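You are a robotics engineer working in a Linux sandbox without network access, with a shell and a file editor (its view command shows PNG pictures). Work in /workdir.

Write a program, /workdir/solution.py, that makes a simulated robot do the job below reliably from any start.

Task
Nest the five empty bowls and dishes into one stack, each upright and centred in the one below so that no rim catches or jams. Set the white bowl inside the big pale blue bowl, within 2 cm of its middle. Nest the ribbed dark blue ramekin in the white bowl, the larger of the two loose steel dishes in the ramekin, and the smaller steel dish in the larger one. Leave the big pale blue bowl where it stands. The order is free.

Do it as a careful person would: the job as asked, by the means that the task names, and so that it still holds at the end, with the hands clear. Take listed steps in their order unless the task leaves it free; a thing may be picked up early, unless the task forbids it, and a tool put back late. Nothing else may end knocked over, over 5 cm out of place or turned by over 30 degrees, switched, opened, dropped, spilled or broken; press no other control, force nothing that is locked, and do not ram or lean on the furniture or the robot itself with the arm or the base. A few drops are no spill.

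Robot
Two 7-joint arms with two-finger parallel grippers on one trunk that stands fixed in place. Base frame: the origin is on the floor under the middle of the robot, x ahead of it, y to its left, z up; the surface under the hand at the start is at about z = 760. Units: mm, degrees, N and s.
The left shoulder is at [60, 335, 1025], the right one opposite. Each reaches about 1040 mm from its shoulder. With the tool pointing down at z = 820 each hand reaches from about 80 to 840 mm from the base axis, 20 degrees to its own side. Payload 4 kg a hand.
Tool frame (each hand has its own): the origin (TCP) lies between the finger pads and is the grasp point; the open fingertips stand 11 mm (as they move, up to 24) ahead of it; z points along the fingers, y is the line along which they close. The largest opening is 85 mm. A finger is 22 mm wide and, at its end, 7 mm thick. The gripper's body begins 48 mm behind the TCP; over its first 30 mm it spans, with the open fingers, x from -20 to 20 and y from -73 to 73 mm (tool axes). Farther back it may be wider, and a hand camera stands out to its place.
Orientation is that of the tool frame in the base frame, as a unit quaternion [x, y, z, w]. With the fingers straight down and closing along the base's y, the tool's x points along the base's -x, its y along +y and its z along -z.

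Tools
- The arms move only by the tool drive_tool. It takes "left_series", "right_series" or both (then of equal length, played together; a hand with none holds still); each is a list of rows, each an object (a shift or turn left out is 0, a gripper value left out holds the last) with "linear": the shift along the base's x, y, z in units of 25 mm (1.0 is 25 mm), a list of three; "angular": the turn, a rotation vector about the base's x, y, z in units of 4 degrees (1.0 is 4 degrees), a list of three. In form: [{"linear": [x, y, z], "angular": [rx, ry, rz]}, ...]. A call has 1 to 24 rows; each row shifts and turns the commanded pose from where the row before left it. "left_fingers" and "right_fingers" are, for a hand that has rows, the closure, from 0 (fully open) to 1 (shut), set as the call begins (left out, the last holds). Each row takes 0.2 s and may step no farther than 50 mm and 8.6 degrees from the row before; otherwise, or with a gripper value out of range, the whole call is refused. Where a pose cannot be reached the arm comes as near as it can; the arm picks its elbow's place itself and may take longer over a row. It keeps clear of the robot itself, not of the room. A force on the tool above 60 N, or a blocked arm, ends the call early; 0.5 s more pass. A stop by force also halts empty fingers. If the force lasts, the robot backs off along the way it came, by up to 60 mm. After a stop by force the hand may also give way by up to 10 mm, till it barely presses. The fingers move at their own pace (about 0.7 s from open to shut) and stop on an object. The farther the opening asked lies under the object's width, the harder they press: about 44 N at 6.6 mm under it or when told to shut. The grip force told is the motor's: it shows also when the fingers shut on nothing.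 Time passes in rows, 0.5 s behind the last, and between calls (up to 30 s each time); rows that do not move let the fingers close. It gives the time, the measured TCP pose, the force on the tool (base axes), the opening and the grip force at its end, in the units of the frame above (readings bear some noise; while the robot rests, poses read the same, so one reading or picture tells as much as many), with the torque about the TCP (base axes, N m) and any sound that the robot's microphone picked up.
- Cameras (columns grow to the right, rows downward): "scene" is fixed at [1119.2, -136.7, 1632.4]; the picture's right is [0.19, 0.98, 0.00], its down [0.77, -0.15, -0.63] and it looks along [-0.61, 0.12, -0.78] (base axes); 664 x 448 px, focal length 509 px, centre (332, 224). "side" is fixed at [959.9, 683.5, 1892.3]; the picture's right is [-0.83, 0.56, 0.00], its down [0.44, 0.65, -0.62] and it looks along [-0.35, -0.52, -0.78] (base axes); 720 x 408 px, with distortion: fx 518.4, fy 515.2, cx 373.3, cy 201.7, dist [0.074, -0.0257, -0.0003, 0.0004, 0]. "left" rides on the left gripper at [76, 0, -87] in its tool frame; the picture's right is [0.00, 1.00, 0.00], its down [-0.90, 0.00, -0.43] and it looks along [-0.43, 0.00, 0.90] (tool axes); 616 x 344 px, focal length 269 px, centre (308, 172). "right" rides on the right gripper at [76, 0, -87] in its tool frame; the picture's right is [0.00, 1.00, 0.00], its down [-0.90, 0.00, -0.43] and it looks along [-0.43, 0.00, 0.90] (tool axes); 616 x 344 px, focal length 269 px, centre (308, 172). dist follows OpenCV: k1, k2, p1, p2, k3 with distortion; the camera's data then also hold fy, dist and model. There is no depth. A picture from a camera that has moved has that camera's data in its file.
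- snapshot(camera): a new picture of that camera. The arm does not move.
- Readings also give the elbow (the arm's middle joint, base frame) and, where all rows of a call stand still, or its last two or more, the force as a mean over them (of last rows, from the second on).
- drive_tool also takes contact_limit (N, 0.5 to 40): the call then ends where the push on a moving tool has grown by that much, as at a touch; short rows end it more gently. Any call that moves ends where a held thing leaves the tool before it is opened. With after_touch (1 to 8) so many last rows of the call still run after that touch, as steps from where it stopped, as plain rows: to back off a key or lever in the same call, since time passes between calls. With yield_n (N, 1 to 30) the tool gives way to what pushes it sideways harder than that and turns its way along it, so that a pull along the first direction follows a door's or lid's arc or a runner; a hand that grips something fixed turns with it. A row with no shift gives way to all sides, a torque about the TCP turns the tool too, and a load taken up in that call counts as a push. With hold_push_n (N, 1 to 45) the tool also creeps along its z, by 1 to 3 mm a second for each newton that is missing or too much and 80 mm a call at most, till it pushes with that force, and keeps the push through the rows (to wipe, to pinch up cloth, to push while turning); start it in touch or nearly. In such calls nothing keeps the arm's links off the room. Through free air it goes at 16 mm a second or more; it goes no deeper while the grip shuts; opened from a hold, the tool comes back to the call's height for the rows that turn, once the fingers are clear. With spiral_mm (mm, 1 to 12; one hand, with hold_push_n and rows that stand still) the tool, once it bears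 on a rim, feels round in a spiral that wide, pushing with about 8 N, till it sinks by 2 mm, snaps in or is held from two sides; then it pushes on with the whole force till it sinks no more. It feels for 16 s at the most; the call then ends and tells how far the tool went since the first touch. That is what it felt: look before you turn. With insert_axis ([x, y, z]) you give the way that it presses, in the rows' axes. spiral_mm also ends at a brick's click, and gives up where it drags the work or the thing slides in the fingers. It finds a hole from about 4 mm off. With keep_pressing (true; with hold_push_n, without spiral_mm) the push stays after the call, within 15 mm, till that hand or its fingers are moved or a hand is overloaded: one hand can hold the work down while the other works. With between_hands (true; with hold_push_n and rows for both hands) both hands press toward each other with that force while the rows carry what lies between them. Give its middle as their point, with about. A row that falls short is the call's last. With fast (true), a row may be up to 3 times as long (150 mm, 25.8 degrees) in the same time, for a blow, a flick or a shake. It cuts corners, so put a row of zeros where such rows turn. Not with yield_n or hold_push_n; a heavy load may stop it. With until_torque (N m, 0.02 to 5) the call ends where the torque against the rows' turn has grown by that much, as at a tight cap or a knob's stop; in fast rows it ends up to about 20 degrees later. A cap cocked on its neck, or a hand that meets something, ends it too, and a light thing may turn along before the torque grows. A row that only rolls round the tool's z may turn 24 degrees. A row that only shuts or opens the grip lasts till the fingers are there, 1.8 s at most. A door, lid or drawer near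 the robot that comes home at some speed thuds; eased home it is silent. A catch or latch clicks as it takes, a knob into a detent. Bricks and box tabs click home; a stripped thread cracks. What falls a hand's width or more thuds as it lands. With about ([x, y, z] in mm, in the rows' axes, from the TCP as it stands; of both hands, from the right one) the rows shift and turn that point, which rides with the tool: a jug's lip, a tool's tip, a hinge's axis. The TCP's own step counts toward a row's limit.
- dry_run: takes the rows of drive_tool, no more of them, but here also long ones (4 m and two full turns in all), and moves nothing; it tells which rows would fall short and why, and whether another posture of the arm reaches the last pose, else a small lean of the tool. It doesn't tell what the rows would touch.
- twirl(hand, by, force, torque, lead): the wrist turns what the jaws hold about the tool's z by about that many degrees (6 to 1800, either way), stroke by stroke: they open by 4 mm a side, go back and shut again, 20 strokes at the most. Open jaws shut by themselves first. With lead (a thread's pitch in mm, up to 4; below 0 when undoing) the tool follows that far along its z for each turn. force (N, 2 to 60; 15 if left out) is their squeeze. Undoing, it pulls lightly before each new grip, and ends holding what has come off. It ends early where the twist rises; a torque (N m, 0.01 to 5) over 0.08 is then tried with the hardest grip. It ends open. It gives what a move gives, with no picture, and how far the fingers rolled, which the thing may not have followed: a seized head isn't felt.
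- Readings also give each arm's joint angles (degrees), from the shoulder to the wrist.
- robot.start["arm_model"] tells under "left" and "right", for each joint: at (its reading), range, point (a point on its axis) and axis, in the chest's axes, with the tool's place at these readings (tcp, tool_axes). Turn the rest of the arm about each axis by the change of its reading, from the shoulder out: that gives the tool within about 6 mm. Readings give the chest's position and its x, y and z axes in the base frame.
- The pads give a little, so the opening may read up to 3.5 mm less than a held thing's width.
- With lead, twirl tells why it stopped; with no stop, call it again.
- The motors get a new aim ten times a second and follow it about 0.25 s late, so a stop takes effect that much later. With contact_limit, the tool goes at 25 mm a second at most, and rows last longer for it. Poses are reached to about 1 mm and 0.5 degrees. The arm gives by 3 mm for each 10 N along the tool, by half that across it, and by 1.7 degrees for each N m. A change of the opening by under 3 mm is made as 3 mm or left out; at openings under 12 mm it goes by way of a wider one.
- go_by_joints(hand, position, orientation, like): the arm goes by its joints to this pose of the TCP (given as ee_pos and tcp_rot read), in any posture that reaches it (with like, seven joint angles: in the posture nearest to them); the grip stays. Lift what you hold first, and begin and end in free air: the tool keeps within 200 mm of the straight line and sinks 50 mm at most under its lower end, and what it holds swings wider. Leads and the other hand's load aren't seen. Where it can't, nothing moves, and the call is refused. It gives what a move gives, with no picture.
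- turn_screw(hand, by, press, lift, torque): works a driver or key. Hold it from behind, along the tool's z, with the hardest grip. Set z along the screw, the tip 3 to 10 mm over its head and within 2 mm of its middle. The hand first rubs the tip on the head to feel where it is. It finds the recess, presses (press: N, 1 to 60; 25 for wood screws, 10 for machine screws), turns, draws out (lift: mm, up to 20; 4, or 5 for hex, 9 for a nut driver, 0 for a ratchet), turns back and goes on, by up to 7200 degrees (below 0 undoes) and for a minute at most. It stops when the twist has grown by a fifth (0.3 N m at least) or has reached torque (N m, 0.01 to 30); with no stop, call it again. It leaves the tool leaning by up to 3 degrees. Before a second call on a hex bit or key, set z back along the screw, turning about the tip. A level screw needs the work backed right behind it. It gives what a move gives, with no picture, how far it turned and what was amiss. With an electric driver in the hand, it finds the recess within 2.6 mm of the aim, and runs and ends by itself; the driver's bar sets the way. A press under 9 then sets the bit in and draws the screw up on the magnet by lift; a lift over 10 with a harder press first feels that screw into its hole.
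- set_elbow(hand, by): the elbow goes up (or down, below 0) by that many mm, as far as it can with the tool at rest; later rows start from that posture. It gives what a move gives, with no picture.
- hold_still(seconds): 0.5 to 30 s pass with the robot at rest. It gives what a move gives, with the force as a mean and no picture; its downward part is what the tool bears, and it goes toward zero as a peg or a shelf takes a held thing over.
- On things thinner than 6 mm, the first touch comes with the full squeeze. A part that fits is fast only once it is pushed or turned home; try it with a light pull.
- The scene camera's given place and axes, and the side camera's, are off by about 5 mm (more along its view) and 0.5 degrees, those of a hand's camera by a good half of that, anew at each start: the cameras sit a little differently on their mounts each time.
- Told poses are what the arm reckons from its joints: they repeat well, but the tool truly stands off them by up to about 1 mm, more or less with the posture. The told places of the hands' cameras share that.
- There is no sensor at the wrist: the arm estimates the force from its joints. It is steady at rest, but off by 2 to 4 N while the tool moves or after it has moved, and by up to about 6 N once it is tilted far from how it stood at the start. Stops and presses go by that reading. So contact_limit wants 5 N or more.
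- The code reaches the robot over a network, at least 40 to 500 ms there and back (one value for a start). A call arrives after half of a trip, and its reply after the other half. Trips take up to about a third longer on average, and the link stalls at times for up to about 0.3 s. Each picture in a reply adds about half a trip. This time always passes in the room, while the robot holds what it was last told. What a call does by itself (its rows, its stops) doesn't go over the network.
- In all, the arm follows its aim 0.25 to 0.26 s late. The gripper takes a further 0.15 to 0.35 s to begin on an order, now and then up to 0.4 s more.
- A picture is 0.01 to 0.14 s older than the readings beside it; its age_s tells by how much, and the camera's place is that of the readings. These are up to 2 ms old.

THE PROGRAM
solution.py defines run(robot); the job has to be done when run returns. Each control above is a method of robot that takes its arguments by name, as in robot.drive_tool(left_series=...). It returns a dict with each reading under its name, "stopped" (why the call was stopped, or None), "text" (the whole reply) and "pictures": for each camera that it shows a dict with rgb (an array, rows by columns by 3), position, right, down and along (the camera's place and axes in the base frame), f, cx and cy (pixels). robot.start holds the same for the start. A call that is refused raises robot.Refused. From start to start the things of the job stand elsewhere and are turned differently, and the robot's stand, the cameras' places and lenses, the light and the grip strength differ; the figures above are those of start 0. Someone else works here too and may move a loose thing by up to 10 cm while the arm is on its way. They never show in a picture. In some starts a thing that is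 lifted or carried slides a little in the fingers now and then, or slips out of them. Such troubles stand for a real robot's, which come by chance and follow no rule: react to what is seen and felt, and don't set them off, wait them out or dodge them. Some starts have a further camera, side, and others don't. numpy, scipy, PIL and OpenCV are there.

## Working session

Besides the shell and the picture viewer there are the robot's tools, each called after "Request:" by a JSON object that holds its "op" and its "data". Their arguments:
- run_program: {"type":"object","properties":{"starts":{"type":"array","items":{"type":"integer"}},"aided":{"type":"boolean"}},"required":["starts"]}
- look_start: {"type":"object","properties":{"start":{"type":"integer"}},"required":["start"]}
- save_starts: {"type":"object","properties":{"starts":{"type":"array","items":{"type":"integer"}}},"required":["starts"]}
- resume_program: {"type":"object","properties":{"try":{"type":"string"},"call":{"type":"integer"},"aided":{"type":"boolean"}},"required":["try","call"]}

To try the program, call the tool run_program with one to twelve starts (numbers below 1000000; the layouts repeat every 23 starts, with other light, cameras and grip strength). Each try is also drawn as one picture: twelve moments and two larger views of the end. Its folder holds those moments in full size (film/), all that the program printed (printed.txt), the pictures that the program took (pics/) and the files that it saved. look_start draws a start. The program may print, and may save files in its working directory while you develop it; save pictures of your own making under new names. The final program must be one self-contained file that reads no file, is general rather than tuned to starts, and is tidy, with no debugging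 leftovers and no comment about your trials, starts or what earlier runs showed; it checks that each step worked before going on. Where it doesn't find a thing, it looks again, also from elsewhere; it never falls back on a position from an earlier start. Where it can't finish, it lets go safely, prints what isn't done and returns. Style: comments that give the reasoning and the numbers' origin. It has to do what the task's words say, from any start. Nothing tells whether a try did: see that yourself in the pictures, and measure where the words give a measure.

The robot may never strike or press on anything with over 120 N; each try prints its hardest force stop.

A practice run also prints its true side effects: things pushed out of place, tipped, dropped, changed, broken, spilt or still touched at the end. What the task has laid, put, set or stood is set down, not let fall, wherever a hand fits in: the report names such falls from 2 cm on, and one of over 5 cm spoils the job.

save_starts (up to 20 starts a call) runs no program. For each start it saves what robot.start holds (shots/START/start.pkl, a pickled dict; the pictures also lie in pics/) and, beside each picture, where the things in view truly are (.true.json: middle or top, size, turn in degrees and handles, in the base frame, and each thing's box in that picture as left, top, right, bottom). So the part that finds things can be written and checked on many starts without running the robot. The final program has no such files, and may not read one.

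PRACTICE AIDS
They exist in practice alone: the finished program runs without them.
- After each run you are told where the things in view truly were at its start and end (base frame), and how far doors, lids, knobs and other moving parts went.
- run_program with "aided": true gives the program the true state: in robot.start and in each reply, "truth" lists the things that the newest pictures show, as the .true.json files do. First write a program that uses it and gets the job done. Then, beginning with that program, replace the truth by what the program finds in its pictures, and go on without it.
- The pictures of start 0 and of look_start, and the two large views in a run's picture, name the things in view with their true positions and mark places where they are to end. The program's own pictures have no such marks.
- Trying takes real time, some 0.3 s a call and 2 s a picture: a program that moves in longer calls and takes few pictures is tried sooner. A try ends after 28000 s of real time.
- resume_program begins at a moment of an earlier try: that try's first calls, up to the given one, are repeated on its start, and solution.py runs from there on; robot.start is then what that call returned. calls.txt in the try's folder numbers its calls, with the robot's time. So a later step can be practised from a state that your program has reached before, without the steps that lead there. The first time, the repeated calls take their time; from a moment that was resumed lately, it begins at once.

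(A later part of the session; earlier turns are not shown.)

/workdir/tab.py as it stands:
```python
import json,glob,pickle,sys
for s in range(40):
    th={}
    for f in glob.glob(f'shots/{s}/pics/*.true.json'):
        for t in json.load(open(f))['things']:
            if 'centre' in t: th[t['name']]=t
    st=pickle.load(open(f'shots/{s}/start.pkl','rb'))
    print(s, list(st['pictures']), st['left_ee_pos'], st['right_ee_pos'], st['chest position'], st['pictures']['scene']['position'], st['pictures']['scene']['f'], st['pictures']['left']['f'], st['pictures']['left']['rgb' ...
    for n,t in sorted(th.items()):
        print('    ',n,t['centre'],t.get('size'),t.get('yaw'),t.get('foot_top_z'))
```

```bash
cd /workdir; mkdir -p v; cat > mont.py <<'E'
import sys,pickle,numpy as np,cv2
def mont(ims,cols,w=None,h=None,labels=None):
    W=max(i.shape[1] for i in ims);H=max(i.shape[0] for i in ims)
    rows=(len(ims)+cols-1)//cols
    o=np.zeros((rows*H,cols*W,3),np.uint8)
    for k,i in enumerate(ims):
        r,c=divmod(k,cols)
        o[r*H:r*H+i.shape[0],c*W:c*W+i.shape[1]]=i
        if labels: cv2.putText(o,str(labels[k]),(c*W+4,r*H+16),0,0.55,(255,0,255),2)
    return o
if __name__=='__main__':
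    cam=sys.argv[1]; ss=[int(a) for a in sys.argv[3:]]
    ims=[pickle.load(open(f'shots/{s}/start.pkl','rb'))['pictures'][cam]['rgb'] for s in ss]
    cv2.imwrite(sys.argv[2],mont(ims,3,labels=ss)[...,::-1])
E
python3 mont.py scene v/a.png 1 2 3 4 5 6 7 8 9; python3 mont.py scene v/b.png 10 11 12 13 14 15 16 17 18;  python3 mont.py scene v/c.png 19 20 21 22 23 24 25 26 27; cat shots/21/pics/*.true.json; python3 tab.py | grep -E "^[0-9]" | tail -13
```

```text
{"time_s": 0.0, "things": [{"name": "rice bowl", "centre": [708.0, 428.0, 783.0], "size": [104.0, 101.0, 46.0], "yaw": 22.0, "tilt": 0, "foot_top_z": [760.0, 806.0], "box": [204, 280, 254, 323]}, {"name": "wash bowl", "top": [664.0, 131.0, 767.0], "size": [64.0, 64.0], "yaw": 37.0}, {"name": "ramekin", "centre": [740.0, -330.0, 783.0], "size": [90.0, 88.0, 46.0], "yaw": -18.0, "tilt": 0, "foot_top_z": [760.0, 806.0]}, {"name": "weighing dish", "centre": [932.0, 254.0, 771.0], "size": [68.0, 68.0, 21.0], "yaw": 97.0, "tilt": 0, "foot_top_z": [760.0, 781.0]}, {"name": "small weighing dish", "centre": [618.0, -254.0, 768.0], "size": [56.0, 56.0, 17.0], "yaw": -45.0, "tilt": 0, "foot_top_z": [760.0, 777.0]}]}{"time_s": 0.0, "things": [{"name": "rice bowl", "centre": [708.0, 428.0, 783.0], "size": [104.0, 101.0, 46.0], "yaw": 22.0, "tilt": 0, "foot_top_z": [760.0, 806.0], "box": [581, 224, 616, 271]}, {"name": "wash bowl", "top": [664.0, 131.0, 767.0], "size": [64.0, 64.0], "yaw": 37.0}, {"name": "ramekin", "centre": [740.0, -330.0, 783.0], "size": [90.0, 88.0, 46.0], "yaw": -18.0, "tilt": 0, "foot_top_z": [760.0, 806.0], "box": [207, 232, 256, 280]}, {"name": "weighing dish", "centre": [932.0, 254.0, 771.0], "size": [68.0, 68.0, 21.0], "yaw": 97.0, "tilt": 0, "foot_top_z": [760.0, 781.0]}, {"name": "small weighing dish",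 "centre": [618.0, -254.0, 768.0], "size": [56.0, 56.0, 17.0], "yaw": -45.0, "tilt": 0, "foot_top_z": [760.0, 777.0], "box": [252, 189, 281, 216]}]}{"time_s": 0.0, "things": [{"name": "rice bowl", "centre": [708.0, 428.0, 783.0], "size": [104.0, 101.0, 46.0], "yaw": 22.0, "tilt": 0, "foot_top_z": [760.0, 806.0], "box": [425, 194, 458, 223]}, {"name": "wash bowl", "top": [664.0, 131.0, 767.0], "size": [64.0, 64.0], "yaw": 37.0}, {"name": "ramekin", "centre": [740.0, -330.0, 783.0], "size": [90.0, 88.0, 46.0], "yaw": -18.0, "tilt": 0, "foot_top_z": [760.0, 806.0], "box": [244, 356, 279, 395]}, {"name": "weighing dish", "centre": [932.0, 254.0, 771.0], "size": [68.0, 68.0, 21.0], "yaw": 97.0, "tilt": 0, "foot_top_z": [760.0, 781.0], "box": [450, 278, 474, 300]}, {"name": "small weighing dish", "centre": [618.0, -254.0, 768.0], "size": [56.0, 56.0, 17.0], "yaw": -45.0, "tilt": 0, "foot_top_z": [760.0, 777.0], "box": [246, 318, 267, 337]}]}{"time_s": 0.0, "things": [{"name": "rice bowl", "centre": [708.0, 428.0, 783.0], "size": [104.0, 101.0, 46.0], "yaw": 22.0, "tilt": 0, "foot_top_z": [760.0, 806.0], "box": [325, 309, 372, 351]}, {"name": "wash bowl", "top": [664.0, 131.0, 767.0], "size": [64.0, 64.0], "yaw": 37.0}, {"name": "ramekin", "centre": [740.0, -330.0, 783.0], "size": [90.0, 88.0, 46.0], "yaw": -18.0, "tilt": 0, "foot_top_z": [760.0, 806.0], "box": [199, 168, 230, 195]}, {"name": "weighing dish", "centre": [932.0, 254.0, 771.0], "size": [68.0, 68.0, 21.0], "yaw": 97.0, "tilt": 0, "foot_top_z": [760.0, 781.0], "box": [210, 316, 241, 342]}, {"name": "small weighing dish", "centre": [618.0, -254.0, 768.0], "size": [56.0, 56.0, 17.0], "yaw": -45.0, "tilt": 0, "foot_top_z": [760.0, 777.0], "box": [252, 177, 270, 190]}]}27 ['scene', 'right', 'left', 'side'] [414.1, 201.8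, 1076.9] [445.9, -111.9, 1053.3] [-0.0, -0.1, 1024.9] [1093.5 -243.1 1613.5] 498.7 268.9 (344, 616, 3)
28 ['scene', 'right', 'left', 'side'] [422.4, 181.5, 1124.2] [516.1, -168.7, 1031.6] [-0.1, -0.2, 1024.9] [ 736.8 -684.6 1532.9] 403.6 268.9 (344, 616, 3)
29 ['scene', 'right', 'left', 'side'] [457.4, 293.7, 1031.4] [430.6, -160.6, 1068.9] [0.1, -0.0, 1024.7] [ 757.4 -622.8 1645.4] 395.9 268.9 (344, 616, 3)
30 ['scene', 'right', 'left', 'side'] [503.3, 204.7, 1022.7] [415.7, -196.9, 1094.9] [0.0, -0.1, 1024.7] [ 958.2  490.2 1556. ] 400.8 268.9 (344, 616, 3)
31 ['scene', 'right', 'left', 'side'] [474.0, 266.2, 1091.6] [513.9, -176.0, 1036.1] [-0.1, -0.1, 1024.7] [ 828.3  784.4 1404.5] 420.4 268.9 (344, 616, 3)
32 ['scene', 'right', 'left', 'side'] [429.8, 162.6, 1101.4] [416.7, -193.1, 1123.5] [-0.0, -0.0, 1024.7] [ 674.3  670.2 1395.9] 485.3 268.9 (344, 616, 3)
33 ['scene', 'right', 'left', 'side'] [444.3, 117.7, 1035.6] [429.7, -166.0, 1062.2] [-0.0, 0.1, 1024.7] [ 672.3 -741.8 1526.8] 403.6 268.9 (344, 616, 3)
34 ['scene', 'right', 'left', 'side'] [447.0, 107.8, 1091.5] [475.0, -264.2, 1045.9] [-0.0, 0.1, 1024.8] [ 827.8  543.9 1515.4] 444.9 268.9 (344, 616, 3)
35 ['scene', 'right', 'left', 'side'] [433.8, 152.3, 1125.0] [510.3, -186.4, 1019.9] [0.0, 0.0, 1024.8] [ 870.1 -445.  1686.7] 405.9 268.9 (344, 616, 3)
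36 ['scene', 'right', 'left', 'side'] [412.4, 202.9, 1102.0] [426.1, -172.7, 1119.3] [-0.0, 0.1, 1024.7] [ 640.8  754.  1437.4] 423.8 268.9 (344, 616, 3)
37 ['scene', 'right', 'left', 'side'] [462.6, 285.4, 1100.0] [506.3, -197.8, 1028.1] [0.0, -0.1, 1025.0] [ 985.8 -440.7 1429.2] 447.8 268.9 (344, 616, 3)
38 ['scene', 'right', 'left', 'side'] [514.4, 174.8, 1031.0] [476.2, -261.8, 1024.4] [-0.2, 0.1, 1025.0] [ 786.1 -607.6 1586.4] 405.3 268.9 (344, 616, 3)
39 ['scene', 'right', 'left', 'side'] [451.3, 89.8, 1097.0] [452.4, -300.7, 1084.8] [0.0, 0.2, 1024.7] [ 736.4  639.8 1421.9] 410.9 268.9 (344, 616, 3)
```

View /workdir/v/a.png

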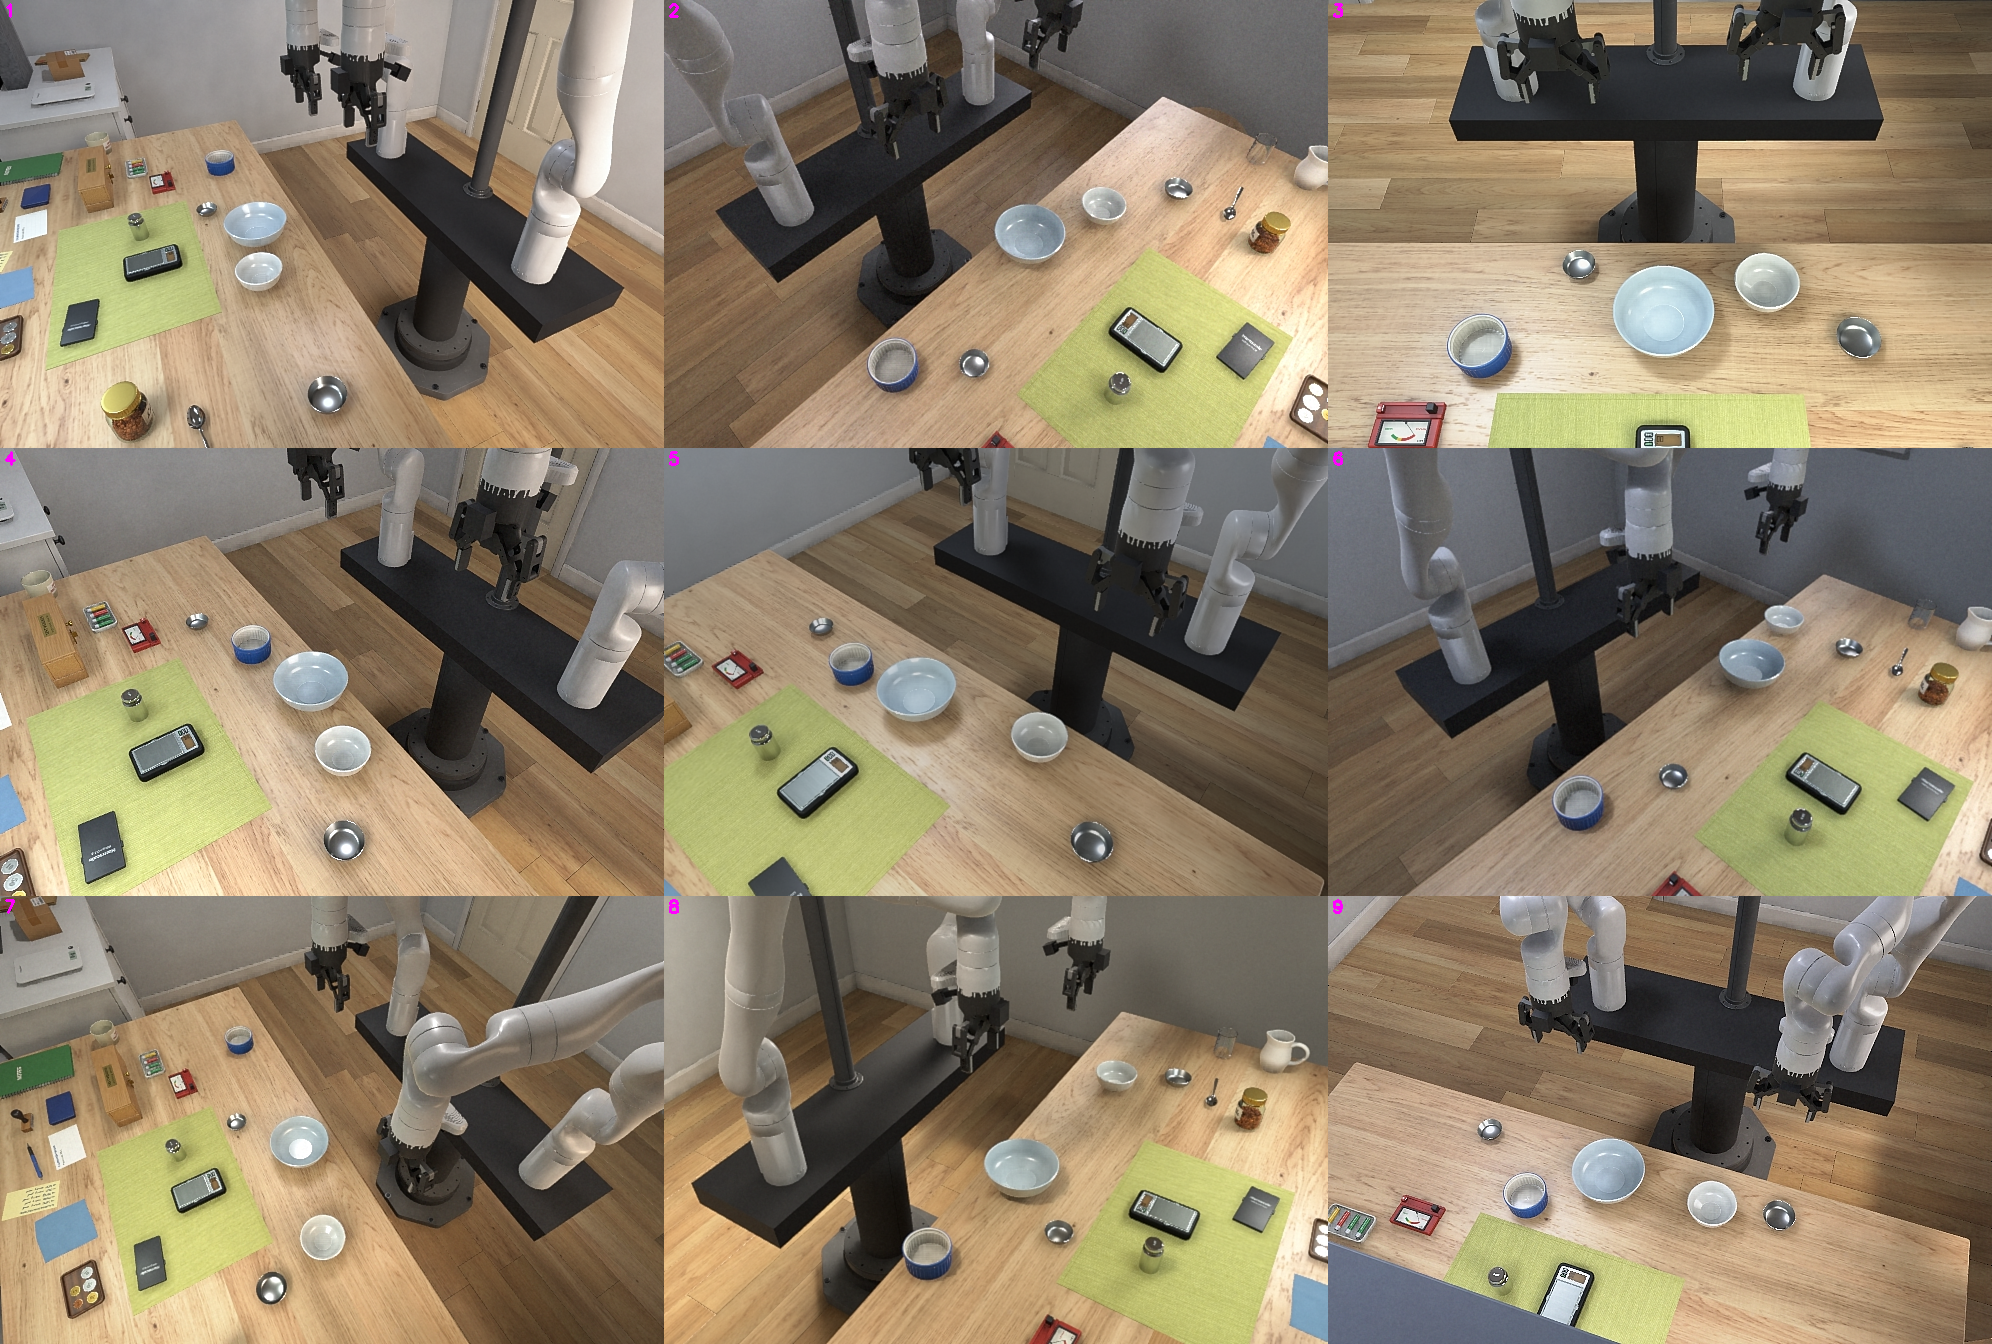

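View /workdir/v/c.png

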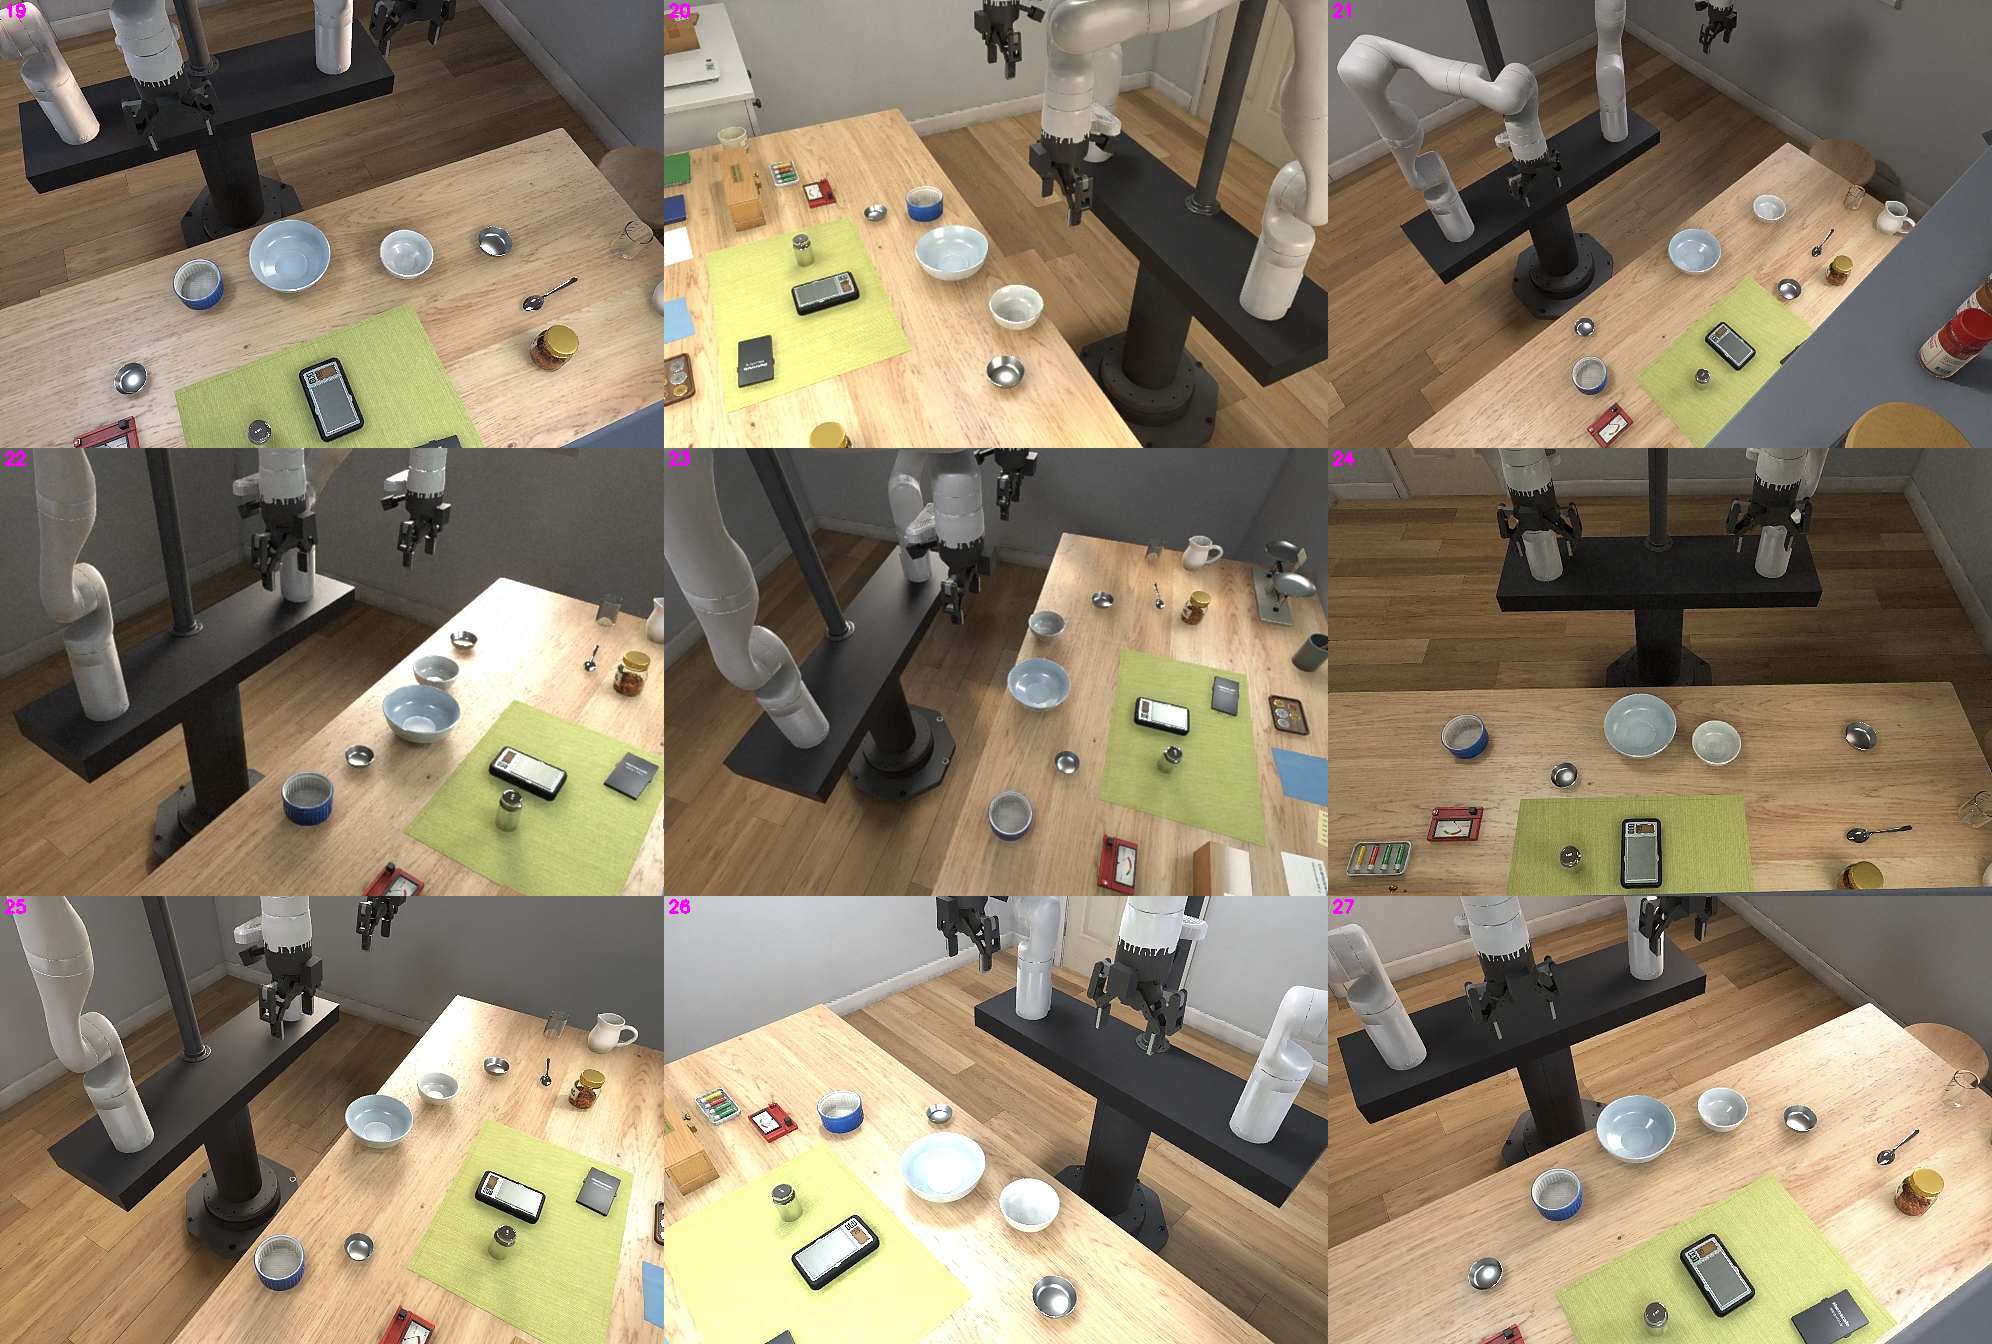

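```bash
cd /workdir; cat > lib0.py <<'E'
import numpy as np, pickle, os, time
from scipy.spatial.transform import Rotation as Rot
DOWN = Rot.from_quat([0,1,0,0])
def ori(yaw=0, tx=0, ty=0):
    return Rot.from_euler('z',yaw,degrees=True)*DOWN*Rot.from_euler('xy',[tx,ty],degrees=True)
class Bot:
    def __init__(s, robot):
        s.r=robot; s.st=dict(robot.start); s.pics=[]; s.truth=robot.start.get('truth')
    def up(s,o):
        s.st.update({k:v for k,v in o.items()})
        if o.get('truth'): s.truth=o['truth']
        return o
    def pos(s,h): return np.array(s.st[h+'_ee_pos'],float)
    def rot(s,h): return Rot.from_quat(s.st[h+'_tcp_rot'])
    def show(s,h,tag=''):
        st=s.st
        print(tag,'t',st['t'],'p',st[h+'_ee_pos'],'q',st[h+'_tcp_rot'],'F',st[h+'_contact_force'],'T',st[h+'_torque'],'w',st[h+'_width'],'g',st[h+'_grip_force'],'stop',st['stopped'])
    def move(s,h,p=None,R=None,step=40,astep=7,fingers=None,tail=0,**kw):
        p0,R0=s.pos(h),s.rot(h)
        p=p0 if p is None else np.array(p,float); R=R0 if R is None else R
        d=p-p0; w=(R*R0.inv()).as_rotvec(degrees=True)
        n=max(1,int(np.ceil(max(np.linalg.norm(d)/step,np.linalg.norm(w)/astep))))
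        rows=[{'linear':list(d/n/25),'angular':list(w/n/4)}]*n+[{'linear':[0,0,0]}]*tail
        while rows:
            a={h+'_series':rows[:24]}; rows=rows[24:]
            if fingers is not None: a[h+'_fingers']=fingers
            o=s.up(s.r.drive_tool(**a,**kw))
            if o['stopped']: break
        return o
    def grip(s,h,c,n=1):
        return s.up(s.r.drive_tool(**{h+'_series':[{'linear':[0,0,0]}]*n,h+'_fingers':c}))
    def snap(s,c,tag=''):
        o=s.r.snapshot(camera=c)
        if o.get('truth'): s.truth=o['truth']
        p=dict(o['pictures'][c]); p['tag']=tag; p['cam']=c; p['truth']=o.get('truth'); p['st']={k:v for k,v in s.st.items() if k not in('pictures','truth','text','arm_model')}
        s.pics.append(p); return p
    def save(s,name='pics.pkl'): pickle.dump(s.pics,open(name,'wb'))
    def thing(s,n):
        return [t for t in s.truth if t['name']==n and 'centre' in t][0]
E
cat > e1.py <<'E'
def run(robot):
    b=Bot(robot)
    print(os.getcwd(), os.listdir('.'))
    T={n:np.array(b.thing(n)['centre']) for n in ['rice bowl','wash bowl','ramekin','weighing dish','small weighing dish']}
    o=b.move('left',b.pos('left')+[0,100,0]); print(o['text']); print(o.keys(), list(o['pictures']))
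    o=b.r.snapshot(camera='left'); print(o['text']); print(o.keys())
    for h,ns in (('left',['rice bowl','weighing dish']),('right',['ramekin','small weighing dish','wash bowl'])):
        for n in ns:
            c=T[n]
            # camera straight above
            for tag,R,off in (('top',ori(),[76,0,0]),('mid',ori(),[0,0,0])):
                b.move(h,[c[0]+off[0],c[1],c[2]*2-760+35],R); b.show(h,n+tag); b.snap(h,n+' '+tag)
            # low side view
            R=ori(0,0,-35)
            b.move(h,[c[0]-75,c[1],c[2]*2-760+50],R); b.show(h,n+'side'); b.snap(h,n+' side')
            b.move(h,[c[0]-75,c[1],900],ori())
        b.move(h,[450,330 if h=='left' else -330,1000],ori())
    b.save()
E
cat lib0.py e1.py > solution.py; python3 -c "
from lib0 import *
print(ori(0,0,-35).as_matrix(), ori(0,0,-35).apply([76,0,-87]), ori(0,0,-35).apply([-.43,0,.9]))
print(ori(0,0,35).as_matrix(), ori(0,0,35).apply([76,0,-87]), ori(0,0,35).apply([-.43,0,.9]))"
```

```text
[[-0.81915204  0.          0.57357644]
 [ 0.          1.          0.        ]
 [-0.57357644  0.         -0.81915204]] [-112.15670533    0.           27.67441869] [ 0.86845417  0.         -0.49059897]
[[-0.81915204  0.         -0.57357644]
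 [ 0.          1.          0.        ]
 [ 0.57357644  0.         -0.81915204]] [-12.3544054    0.         114.85803702] [-0.16398341  0.         -0.98387471]
```

Request:
{"op": "run_program", "data": {"starts": [0], "aided": true}}

```text
start 0: the program ran to its end; ended at 55 s after 39 calls; force stops 0; side effects: none; picture: runs/003_start0/film.png
truly, at the start (base frame, mm): rice bowl middle [545.0, 153.0, 783.0], turned -11.0 degrees; wash bowl top [573.0, -69.0, 767.0], turned 153.0 degrees; ramekin middle [593.0, -398.0, 783.0], turned -64.0 degrees; weighing dish middle [684.0, 335.0, 771.0], turned -124.0 degrees; small weighing dish middle [682.0, -241.0, 768.0], turned -134.0 degrees; wash bowl middle [573.0, -69.0, 788.0], turned 153.0 degrees; tester slider middle [794.0, -387.0, 777.0], slid to 0.0 (shut 0.0, open 20.0)
truly, at the end (base frame, mm): rice bowl middle [545.0, 153.0, 783.0], turned -11.0 degrees; wash bowl top [573.0, -69.0, 767.0], turned 153.0 degrees; ramekin middle [593.0, -398.0, 783.0], turned -64.0 degrees; weighing dish middle [684.0, 335.0, 771.0], turned -124.0 degrees; small weighing dish middle [682.0, -241.0, 768.0], turned -134.0 degrees; wash bowl middle [573.0, -69.0, 788.0], turned 153.0 degrees; tester slider middle [794.0, -387.0, 777.0], slid to 0.0 (shut 0.0, open 20.0); battery tester middle [816.0, -420.0, 770.0], turned -90.0 degrees
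truly, parts that move: tester slider slides from 0 (shut) to 20 (open) mm: 0 at the start, 0 to 0 on the way, 0 at the end; left work table drawer slides from 0 (shut) to 661 (open) mm: 0 at the start, 0 to 0 on the way, 0 at the end; right work table drawer slides from 0 (shut) to 661 (open) mm: 0 at the start, 0 to 0 on the way, 0 at the end; case hook turns from 0 (shut) to 70 (open) degrees: 0 at the start, 0 to 0 on the way, 0 at the end; weight case lid turns from 0 (shut) to 92 (open) degrees: -0 at the start, -0 to -0 on the way, -0 at the end; tester needle turns from -44 (shut) to 46 (open) degrees: -44 at the start, -44 to -44 on the way, -44 at the end
torque', 'left_width', 'left_grip_force', 'left_joint angles', 'left_elbow', 'right_ee_pos', 'right_tcp_rot', 'right_contact_force', 'right_torque', 'right_width', 'right_grip_force', 'right_joint angles', 'right_elbow', "left joints allow a turn about the tool's z of", 'chest position', 'chest axes', 'truth', 'pictures']) []
taken
dict_keys(['stopped', 'text', 'taken', 'truth', 'pictures'])
rice bowltop t 4.0 p [621.1, 152.2, 841.4] q [0.0, 1.0, 0.002, -0.001] F [0.6, 0.6, -0.2] T [-0.03, 0.19, -0.1] w 85.1 g 0.1 stop None
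rice bowlmid t 5.4 p [544.2, 153.6, 841.6] q [0.0, 1.0, 0.001, 0.001] F [1.6, 0.3, 0.3] T [0.1, 0.26, -0.02] w 85.1 g 0.0 stop None
rice bowlside t 8.0 p [470.2, 153.2, 855.8] q [0.003, 0.954, -0.002, 0.3] F [-0.7, -1.2, 0.4] T [0.19, -0.07, 0.2] w 85.1 g 0.0 stop None
weighing dishtop t 13.4 p [759.3, 335.0, 816.9] q [0.001, 1.0, 0.001, -0.002] F [-1.1, -0.2, -0.9] T [-0.02, -0.18, -0.03] w 85.1 g 0.1 stop None
weighing dishmid t 15.5 p [684.2, 335.6, 816.1] q [0.0, 1.0, 0.001, -0.001] F [0.3, 0.3, 0.2] T [0.01, 0.05, 0.0] w 85.1 g 0.1 stop None
weighing dishside t 18.0 p [609.5, 334.5, 832.2] q [-0.002, 0.953, -0.002, 0.301] F [0.7, 0.4, 0.7] T [0.07, 0.18, 0.0] w 85.1 g 0.1 stop None
ramekintop t 25.5 p [669.5, -398.1, 841.3] q [0.0, 1.0, 0.001, -0.001] F [-0.9, -0.1, 1.3] T [-0.17, 0.01, 0.0] w 85.1 g 0.0 stop None
ramekinmid t 27.5 p [592.8, -398.0, 841.2] q [0.001, 1.0, 0.0, 0.0] F [0.5, -0.1, 0.6] T [0.02, 0.16, -0.03] w 85.1 g 0.1 stop None
ramekinside t 30.6 p [518.1, -397.4, 855.6] q [0.0, 0.954, -0.001, 0.301] F [0.6, 0.1, -0.1] T [-0.05, -0.01, -0.03] w 85.1 g 0.2 stop None
small weighing dishtop t 37.3 p [757.6, -240.6, 811.1] q [0.001, 1.0, -0.001, -0.002] F [-1.0, -0.2, 0.0] T [-0.25, -0.19, -0.05] w 85.1 g 0.0 stop None
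small weighing dishmid t 38.8 p [681.8, -240.6, 811.7] q [-0.001, 1.0, 0.002, 0.003] F [0.5, 0.6, 0.2] T [-0.22, 0.18, 0.0] w 85.1 g 0.1 stop None
small weighing dishside t 41.3 p [606.9, -242.5, 825.5] q [0.001, 0.953, -0.003, 0.302] F [-0.7, 0.8, 0.6] T [-0.29, 0.01, -0.05] w 85.1 g 0.1 stop None
wash bowltop t 46.5 p [650.1, -70.4, 851.5] q [0.0, 1.0, 0.004, 0.001] F [-1.6, 0.3, -0.6] T [-0.16, -0.13, -0.16] w 85.1 g 0.1 stop None
wash bowlmid t 47.8 p [572.4, -68.3, 851.8] q [0.0, 1.0, 0.0, 0.004] F [-0.9, 0.2, 1.2] T [-0.06, 0.03, -0.12] w 85.1 g 0.0 stop None
wash bowlside t 50.4 p [498.6, -67.8, 864.2] q [-0.002, 0.955, -0.002, 0.297] F [0.5, 0.8, 0.2] T [-0.26, 0.25, -0.11] w 85.1 g 0.2 stop None
```

```bash
cd /workdir; ls runs/003_start0 runs/003_start0/pics | head -30; head -c 2500 runs/003_start0/printed.txt; head -5 runs/003_start0/calls.txt; python3 -c "
import pickle,cv2
from mont import mont
P=pickle.load(open('runs/003_start0/pics.pkl','rb'))
cv2.imwrite('v/a.png',mont([p['rgb'] for p in P],3,labels=[p['tag'] for p in P])[...,::-1])
"
```

```text
runs/003_start0:
calls.txt
film
film.png
pics
pics.pkl
printed.txt
solution.py

runs/003_start0/pics:
000_left.json
000_left.png
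000_right.json
000_right.png
000_scene.json
000_scene.png
000_side.json
000_side.png
002_left.json
002_left.png
004_left.json
004_left.png
007_left.json
007_left.png
009_left.json
009_left.png
013_left.json
013_left.png
015_left.json
015_left.png
/workdir/runs/003_start0 ['.link', 'solution.py', 'printed.txt', 'pics']
t: 1.4
left_ee_pos: [425.6, 274.7, 1100.4]
left_tcp_rot: [-0.001, 1.0, 0.0, 0.0]
left_contact_force: [-0.3, -0.3, 0.3]
left_torque: [0.17, -0.19, 0.0]
left_width: 85.1
left_grip_force: 0.0
left_joint angles: [-12.9, 9.3, -25.5, 87.3, 3.9, 84.4, 167.2]
left_elbow: [122.1, 349.9, 1441.1]
right_ee_pos: [488.3, -239.0, 1039.0]
right_tcp_rot: [0.0, 1.0, 0.0, 0.0]
right_contact_force: [-0.1, 0.3, 0.6]
right_torque: [-0.05, -0.01, -0.01]
right_width: 85.1
right_grip_force: 0.1
right_joint angles: [-23.5, 27.7, -55.8, 84.3, 22.9, 80.1, 146.9]
right_elbow: [232.1, -414.1, 1400.1]
left joints allow a turn about the tool's z of: [10.0, -350.0]
chest position: [0.1, 0.0, 1024.9]
chest axes: [[1.0, 0.0001, 0.0], [-0.0001, 1.0, 0.0], [0.0, 0.0, 1.0]]
dict_keys(['stopped', 'text', 't', 'left_ee_pos', 'left_tcp_rot', 'left_contact_force', 'left_torque', 'left_width', 'left_grip_force', 'left_joint angles', 'left_elbow', 'right_ee_pos', 'right_tcp_rot', 'right_contact_force', 'right_torque', 'right_width', 'right_grip_force', 'right_joint angles', 'right_elbow', "left joints allow a turn about the tool's z of", 'chest position', 'chest axes', 'truth', 'pictures']) []
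taken
dict_keys(['stopped', 'text', 'taken', 'truth', 'pictures'])
rice bowltop t 4.0 p [621.1, 152.2, 841.4] q [0.0, 1.0, 0.002, -0.001] F [0.6, 0.6, -0.2] T [-0.03, 0.19, -0.1] w 85.1 g 0.1 stop None
rice bowlmid t 5.4 p [544.2, 153.6, 841.6] q [0.0, 1.0, 0.001, 0.001] F [1.6, 0.3, 0.3] T [0.1, 0.26, -0.02] w 85.1 g 0.0 stop None
rice bowlside t 8.0 p [470.2, 153.2, 855.8] q [0.003, 0.954, -0.002, 0.3] F [-0.7, -1.2, 0.4] T [0.19, -0.07, 0.2] w 85.1 g 0.0 stop None
weighing dishtop t 13.4 p [759.3, 335.0, 816.9] q [0.001, 1.0, 0.001, -0.002] F [-1.1, -0.2, -0.9] T [-0.02, -0.18, -0.03] w 85.1 g 0.1 stop None
weighing dishmid t 15.5 p [684.2, 335.6, 816.1] q [0.0, 1.0, 0.001, -0.001] F [0.3, 0.3, 0.2] T [0.01, 0.05, 0.0] w 85.1 g 0.1 stop None
weighing dishside t 18.0 p [609.5, 334.5, 832.2] q [-0.002, 0.953, -0.002, 0.301] F [0.7, 0.4, 0.7] T [0.07, 0.18, 0.0] w 85.1 g 0.1 stop None
ramekintop t 25.5 p [669.5, -398.1, 841.3] q [0.0, 1.0, 0.001, -0.001] F [-0.9, -0.1, 1.3] T [-0.17, 0.01, 0.0] w 85.1 g 0.0 stop None
ramekinmid t 27.5 p [592.8, -398.0, 841.2] q [0.001, 1.0, 0.0, 0.0] F [0.5, -0.1, 0.6] T [0.02, 0.16, -0.03] w 85.1 g 0.1 stop None
ramekinside t 30.6 p [518.1, -397.4, 855.6] q [0.0, 0.954, -0.001, 0.301] F [0.6, 0.1, -0.1] 1 1.4 s drive_tool
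2 1.5 s snapshot
3 4.0 s drive_tool
4 4.1 s snapshot
5 5.4 s drive_tool
```

View /workdir/v/a.png

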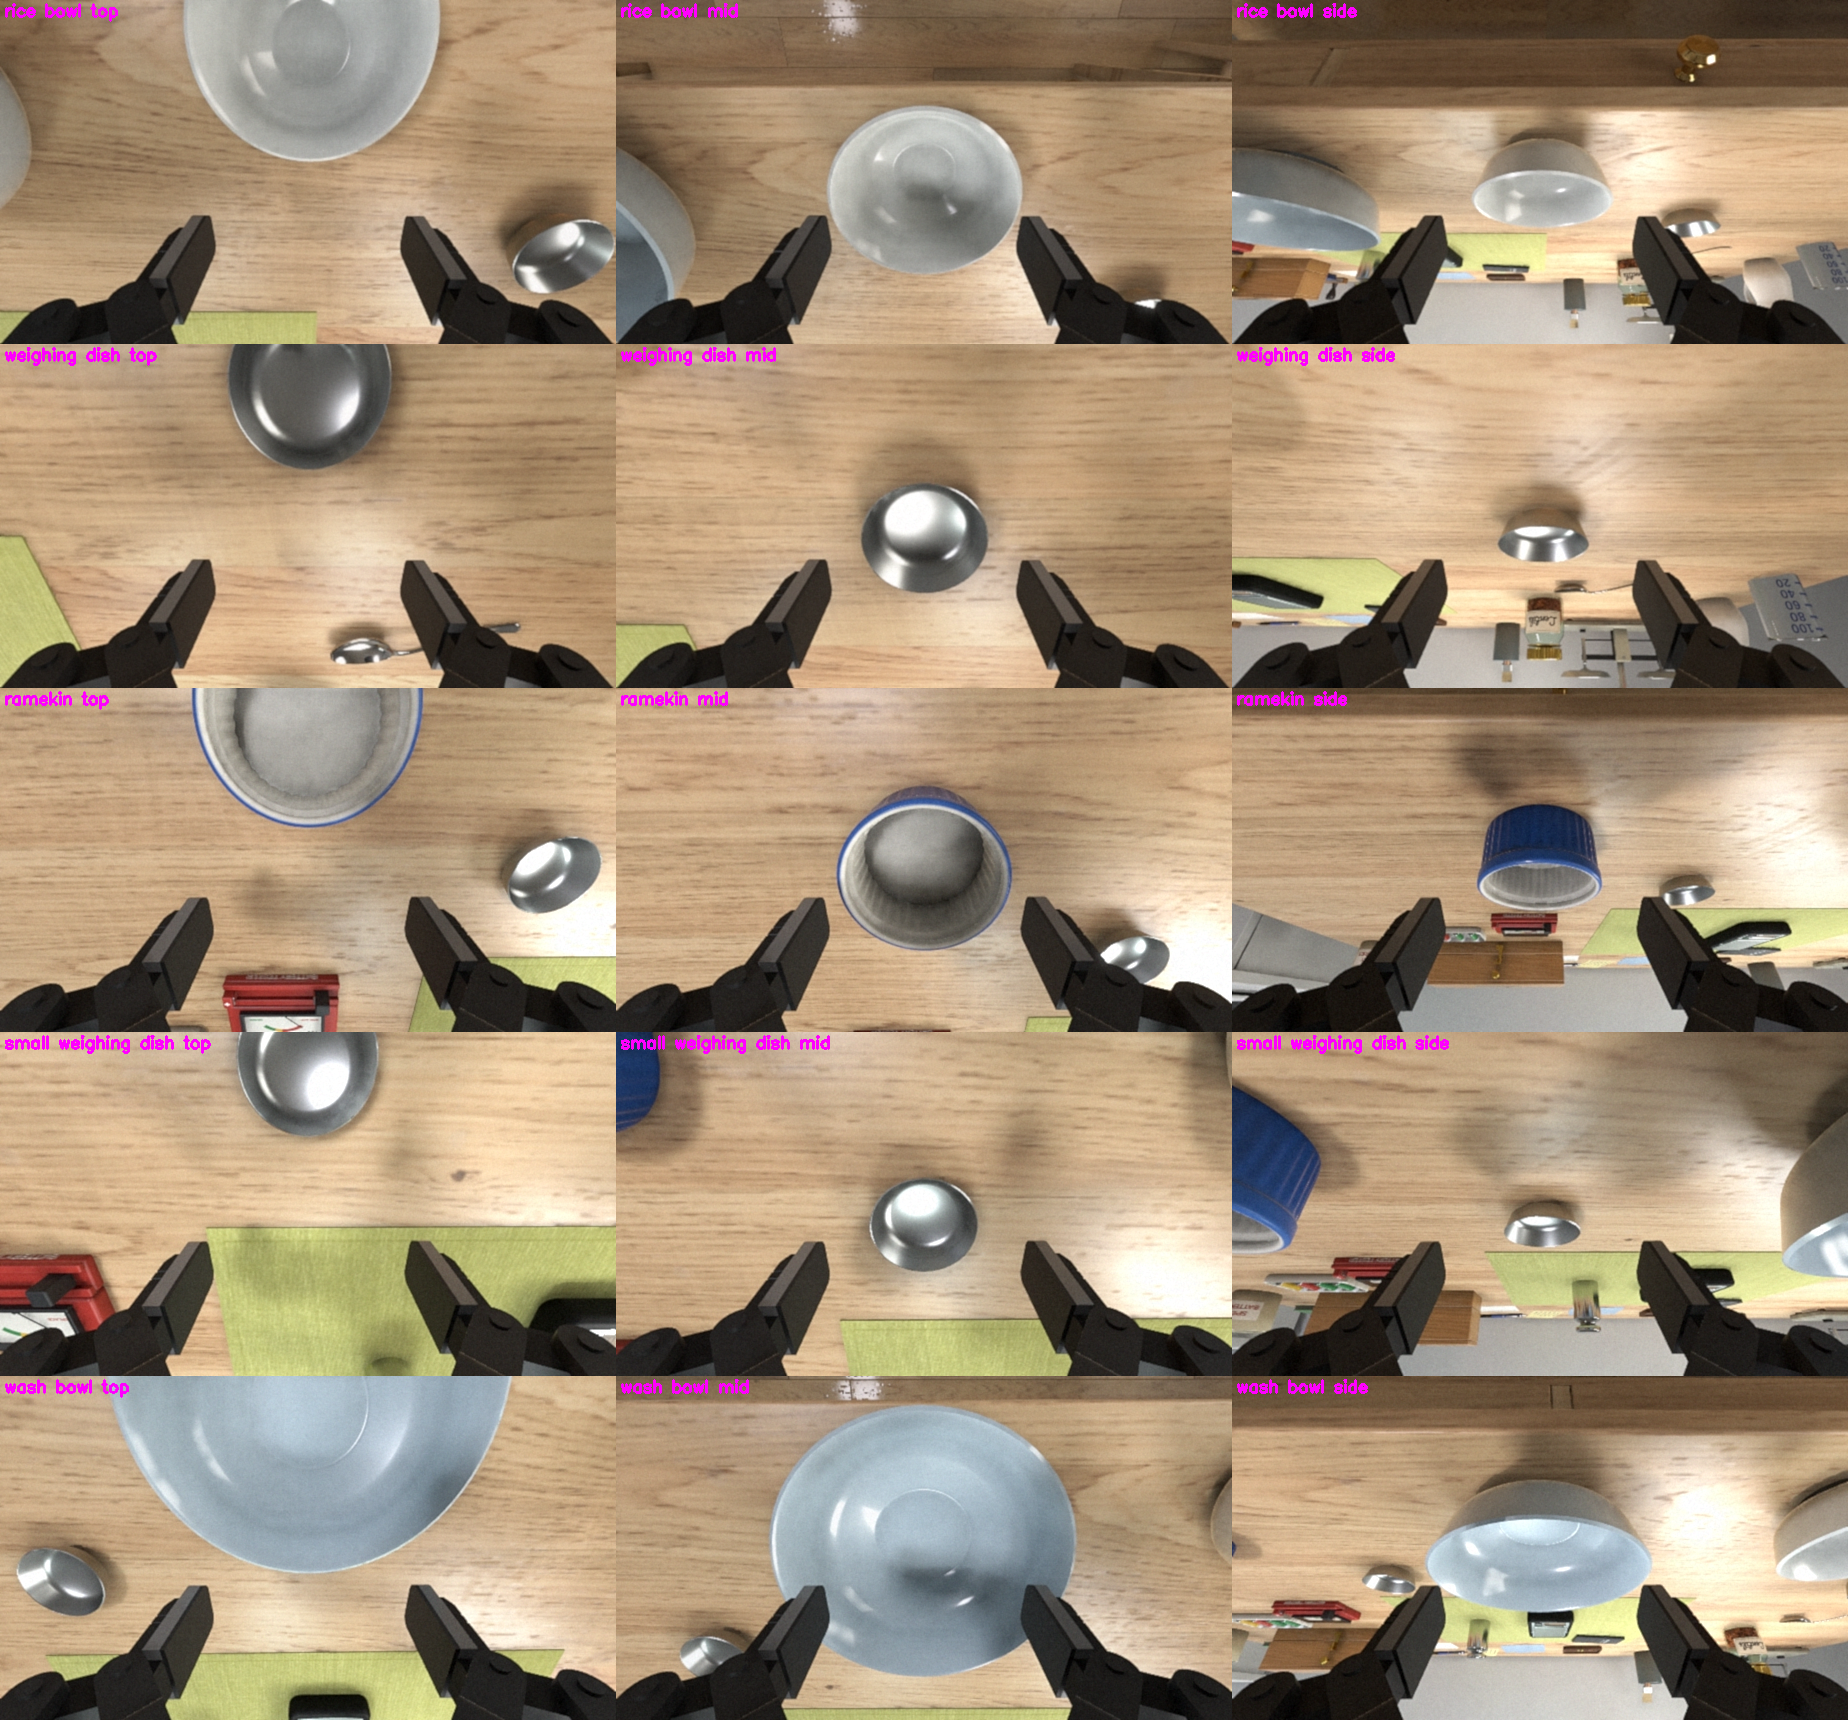

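```bash
cd /workdir; cat > prof.py <<'E'
import pickle,cv2,numpy as np
from mont import mont
P=pickle.load(open('runs/003_start0/pics.pkl','rb'))
C={'rice bowl':(545,153),'weighing dish':(684,335),'ramekin':(593,-398),'small weighing dish':(682,-241),'wash bowl':(573,-69)}
ims=[]
for p in P:
    if not p['tag'].endswith('side'): continue
    n=p['tag'][:-5]; c=C[n]
    # rectify onto the vertical plane through the axis
    half={'rice bowl':60,'weighing dish':40,'ramekin':55,'small weighing dish':35,'wash bowl':88}[n]
    s=320/half
    ys=(np.arange(640)-320)/s; zs=760+half*1.25-np.arange(520)/s
    Y,Z=np.meshgrid(ys,zs)
    W=np.stack([np.full_like(Y,c[0]),c[1]+Y,Z],-1)-p['position']
    u=p['cx']+p['f']*(W@p['right'])/(W@p['along'])-.5; v=p['cy']+p['f']*(W@p['down'])/(W@p['along'])-.5
    im=cv2.remap(p['rgb'],u.astype('f'),v.astype('f'),cv2.INTER_CUBIC)
    for y in range(-80,81,10):
        for z in range(0,70,10):
            cv2.circle(im,(int(320+y*s),int((half*1.25-z)*s)),2,(255,0,0),-1)
    ims.append(im)
cv2.imwrite('v/a.png',mont(ims,3)[...,::-1])
E
python3 prof.py
```

```text
(no output)
```

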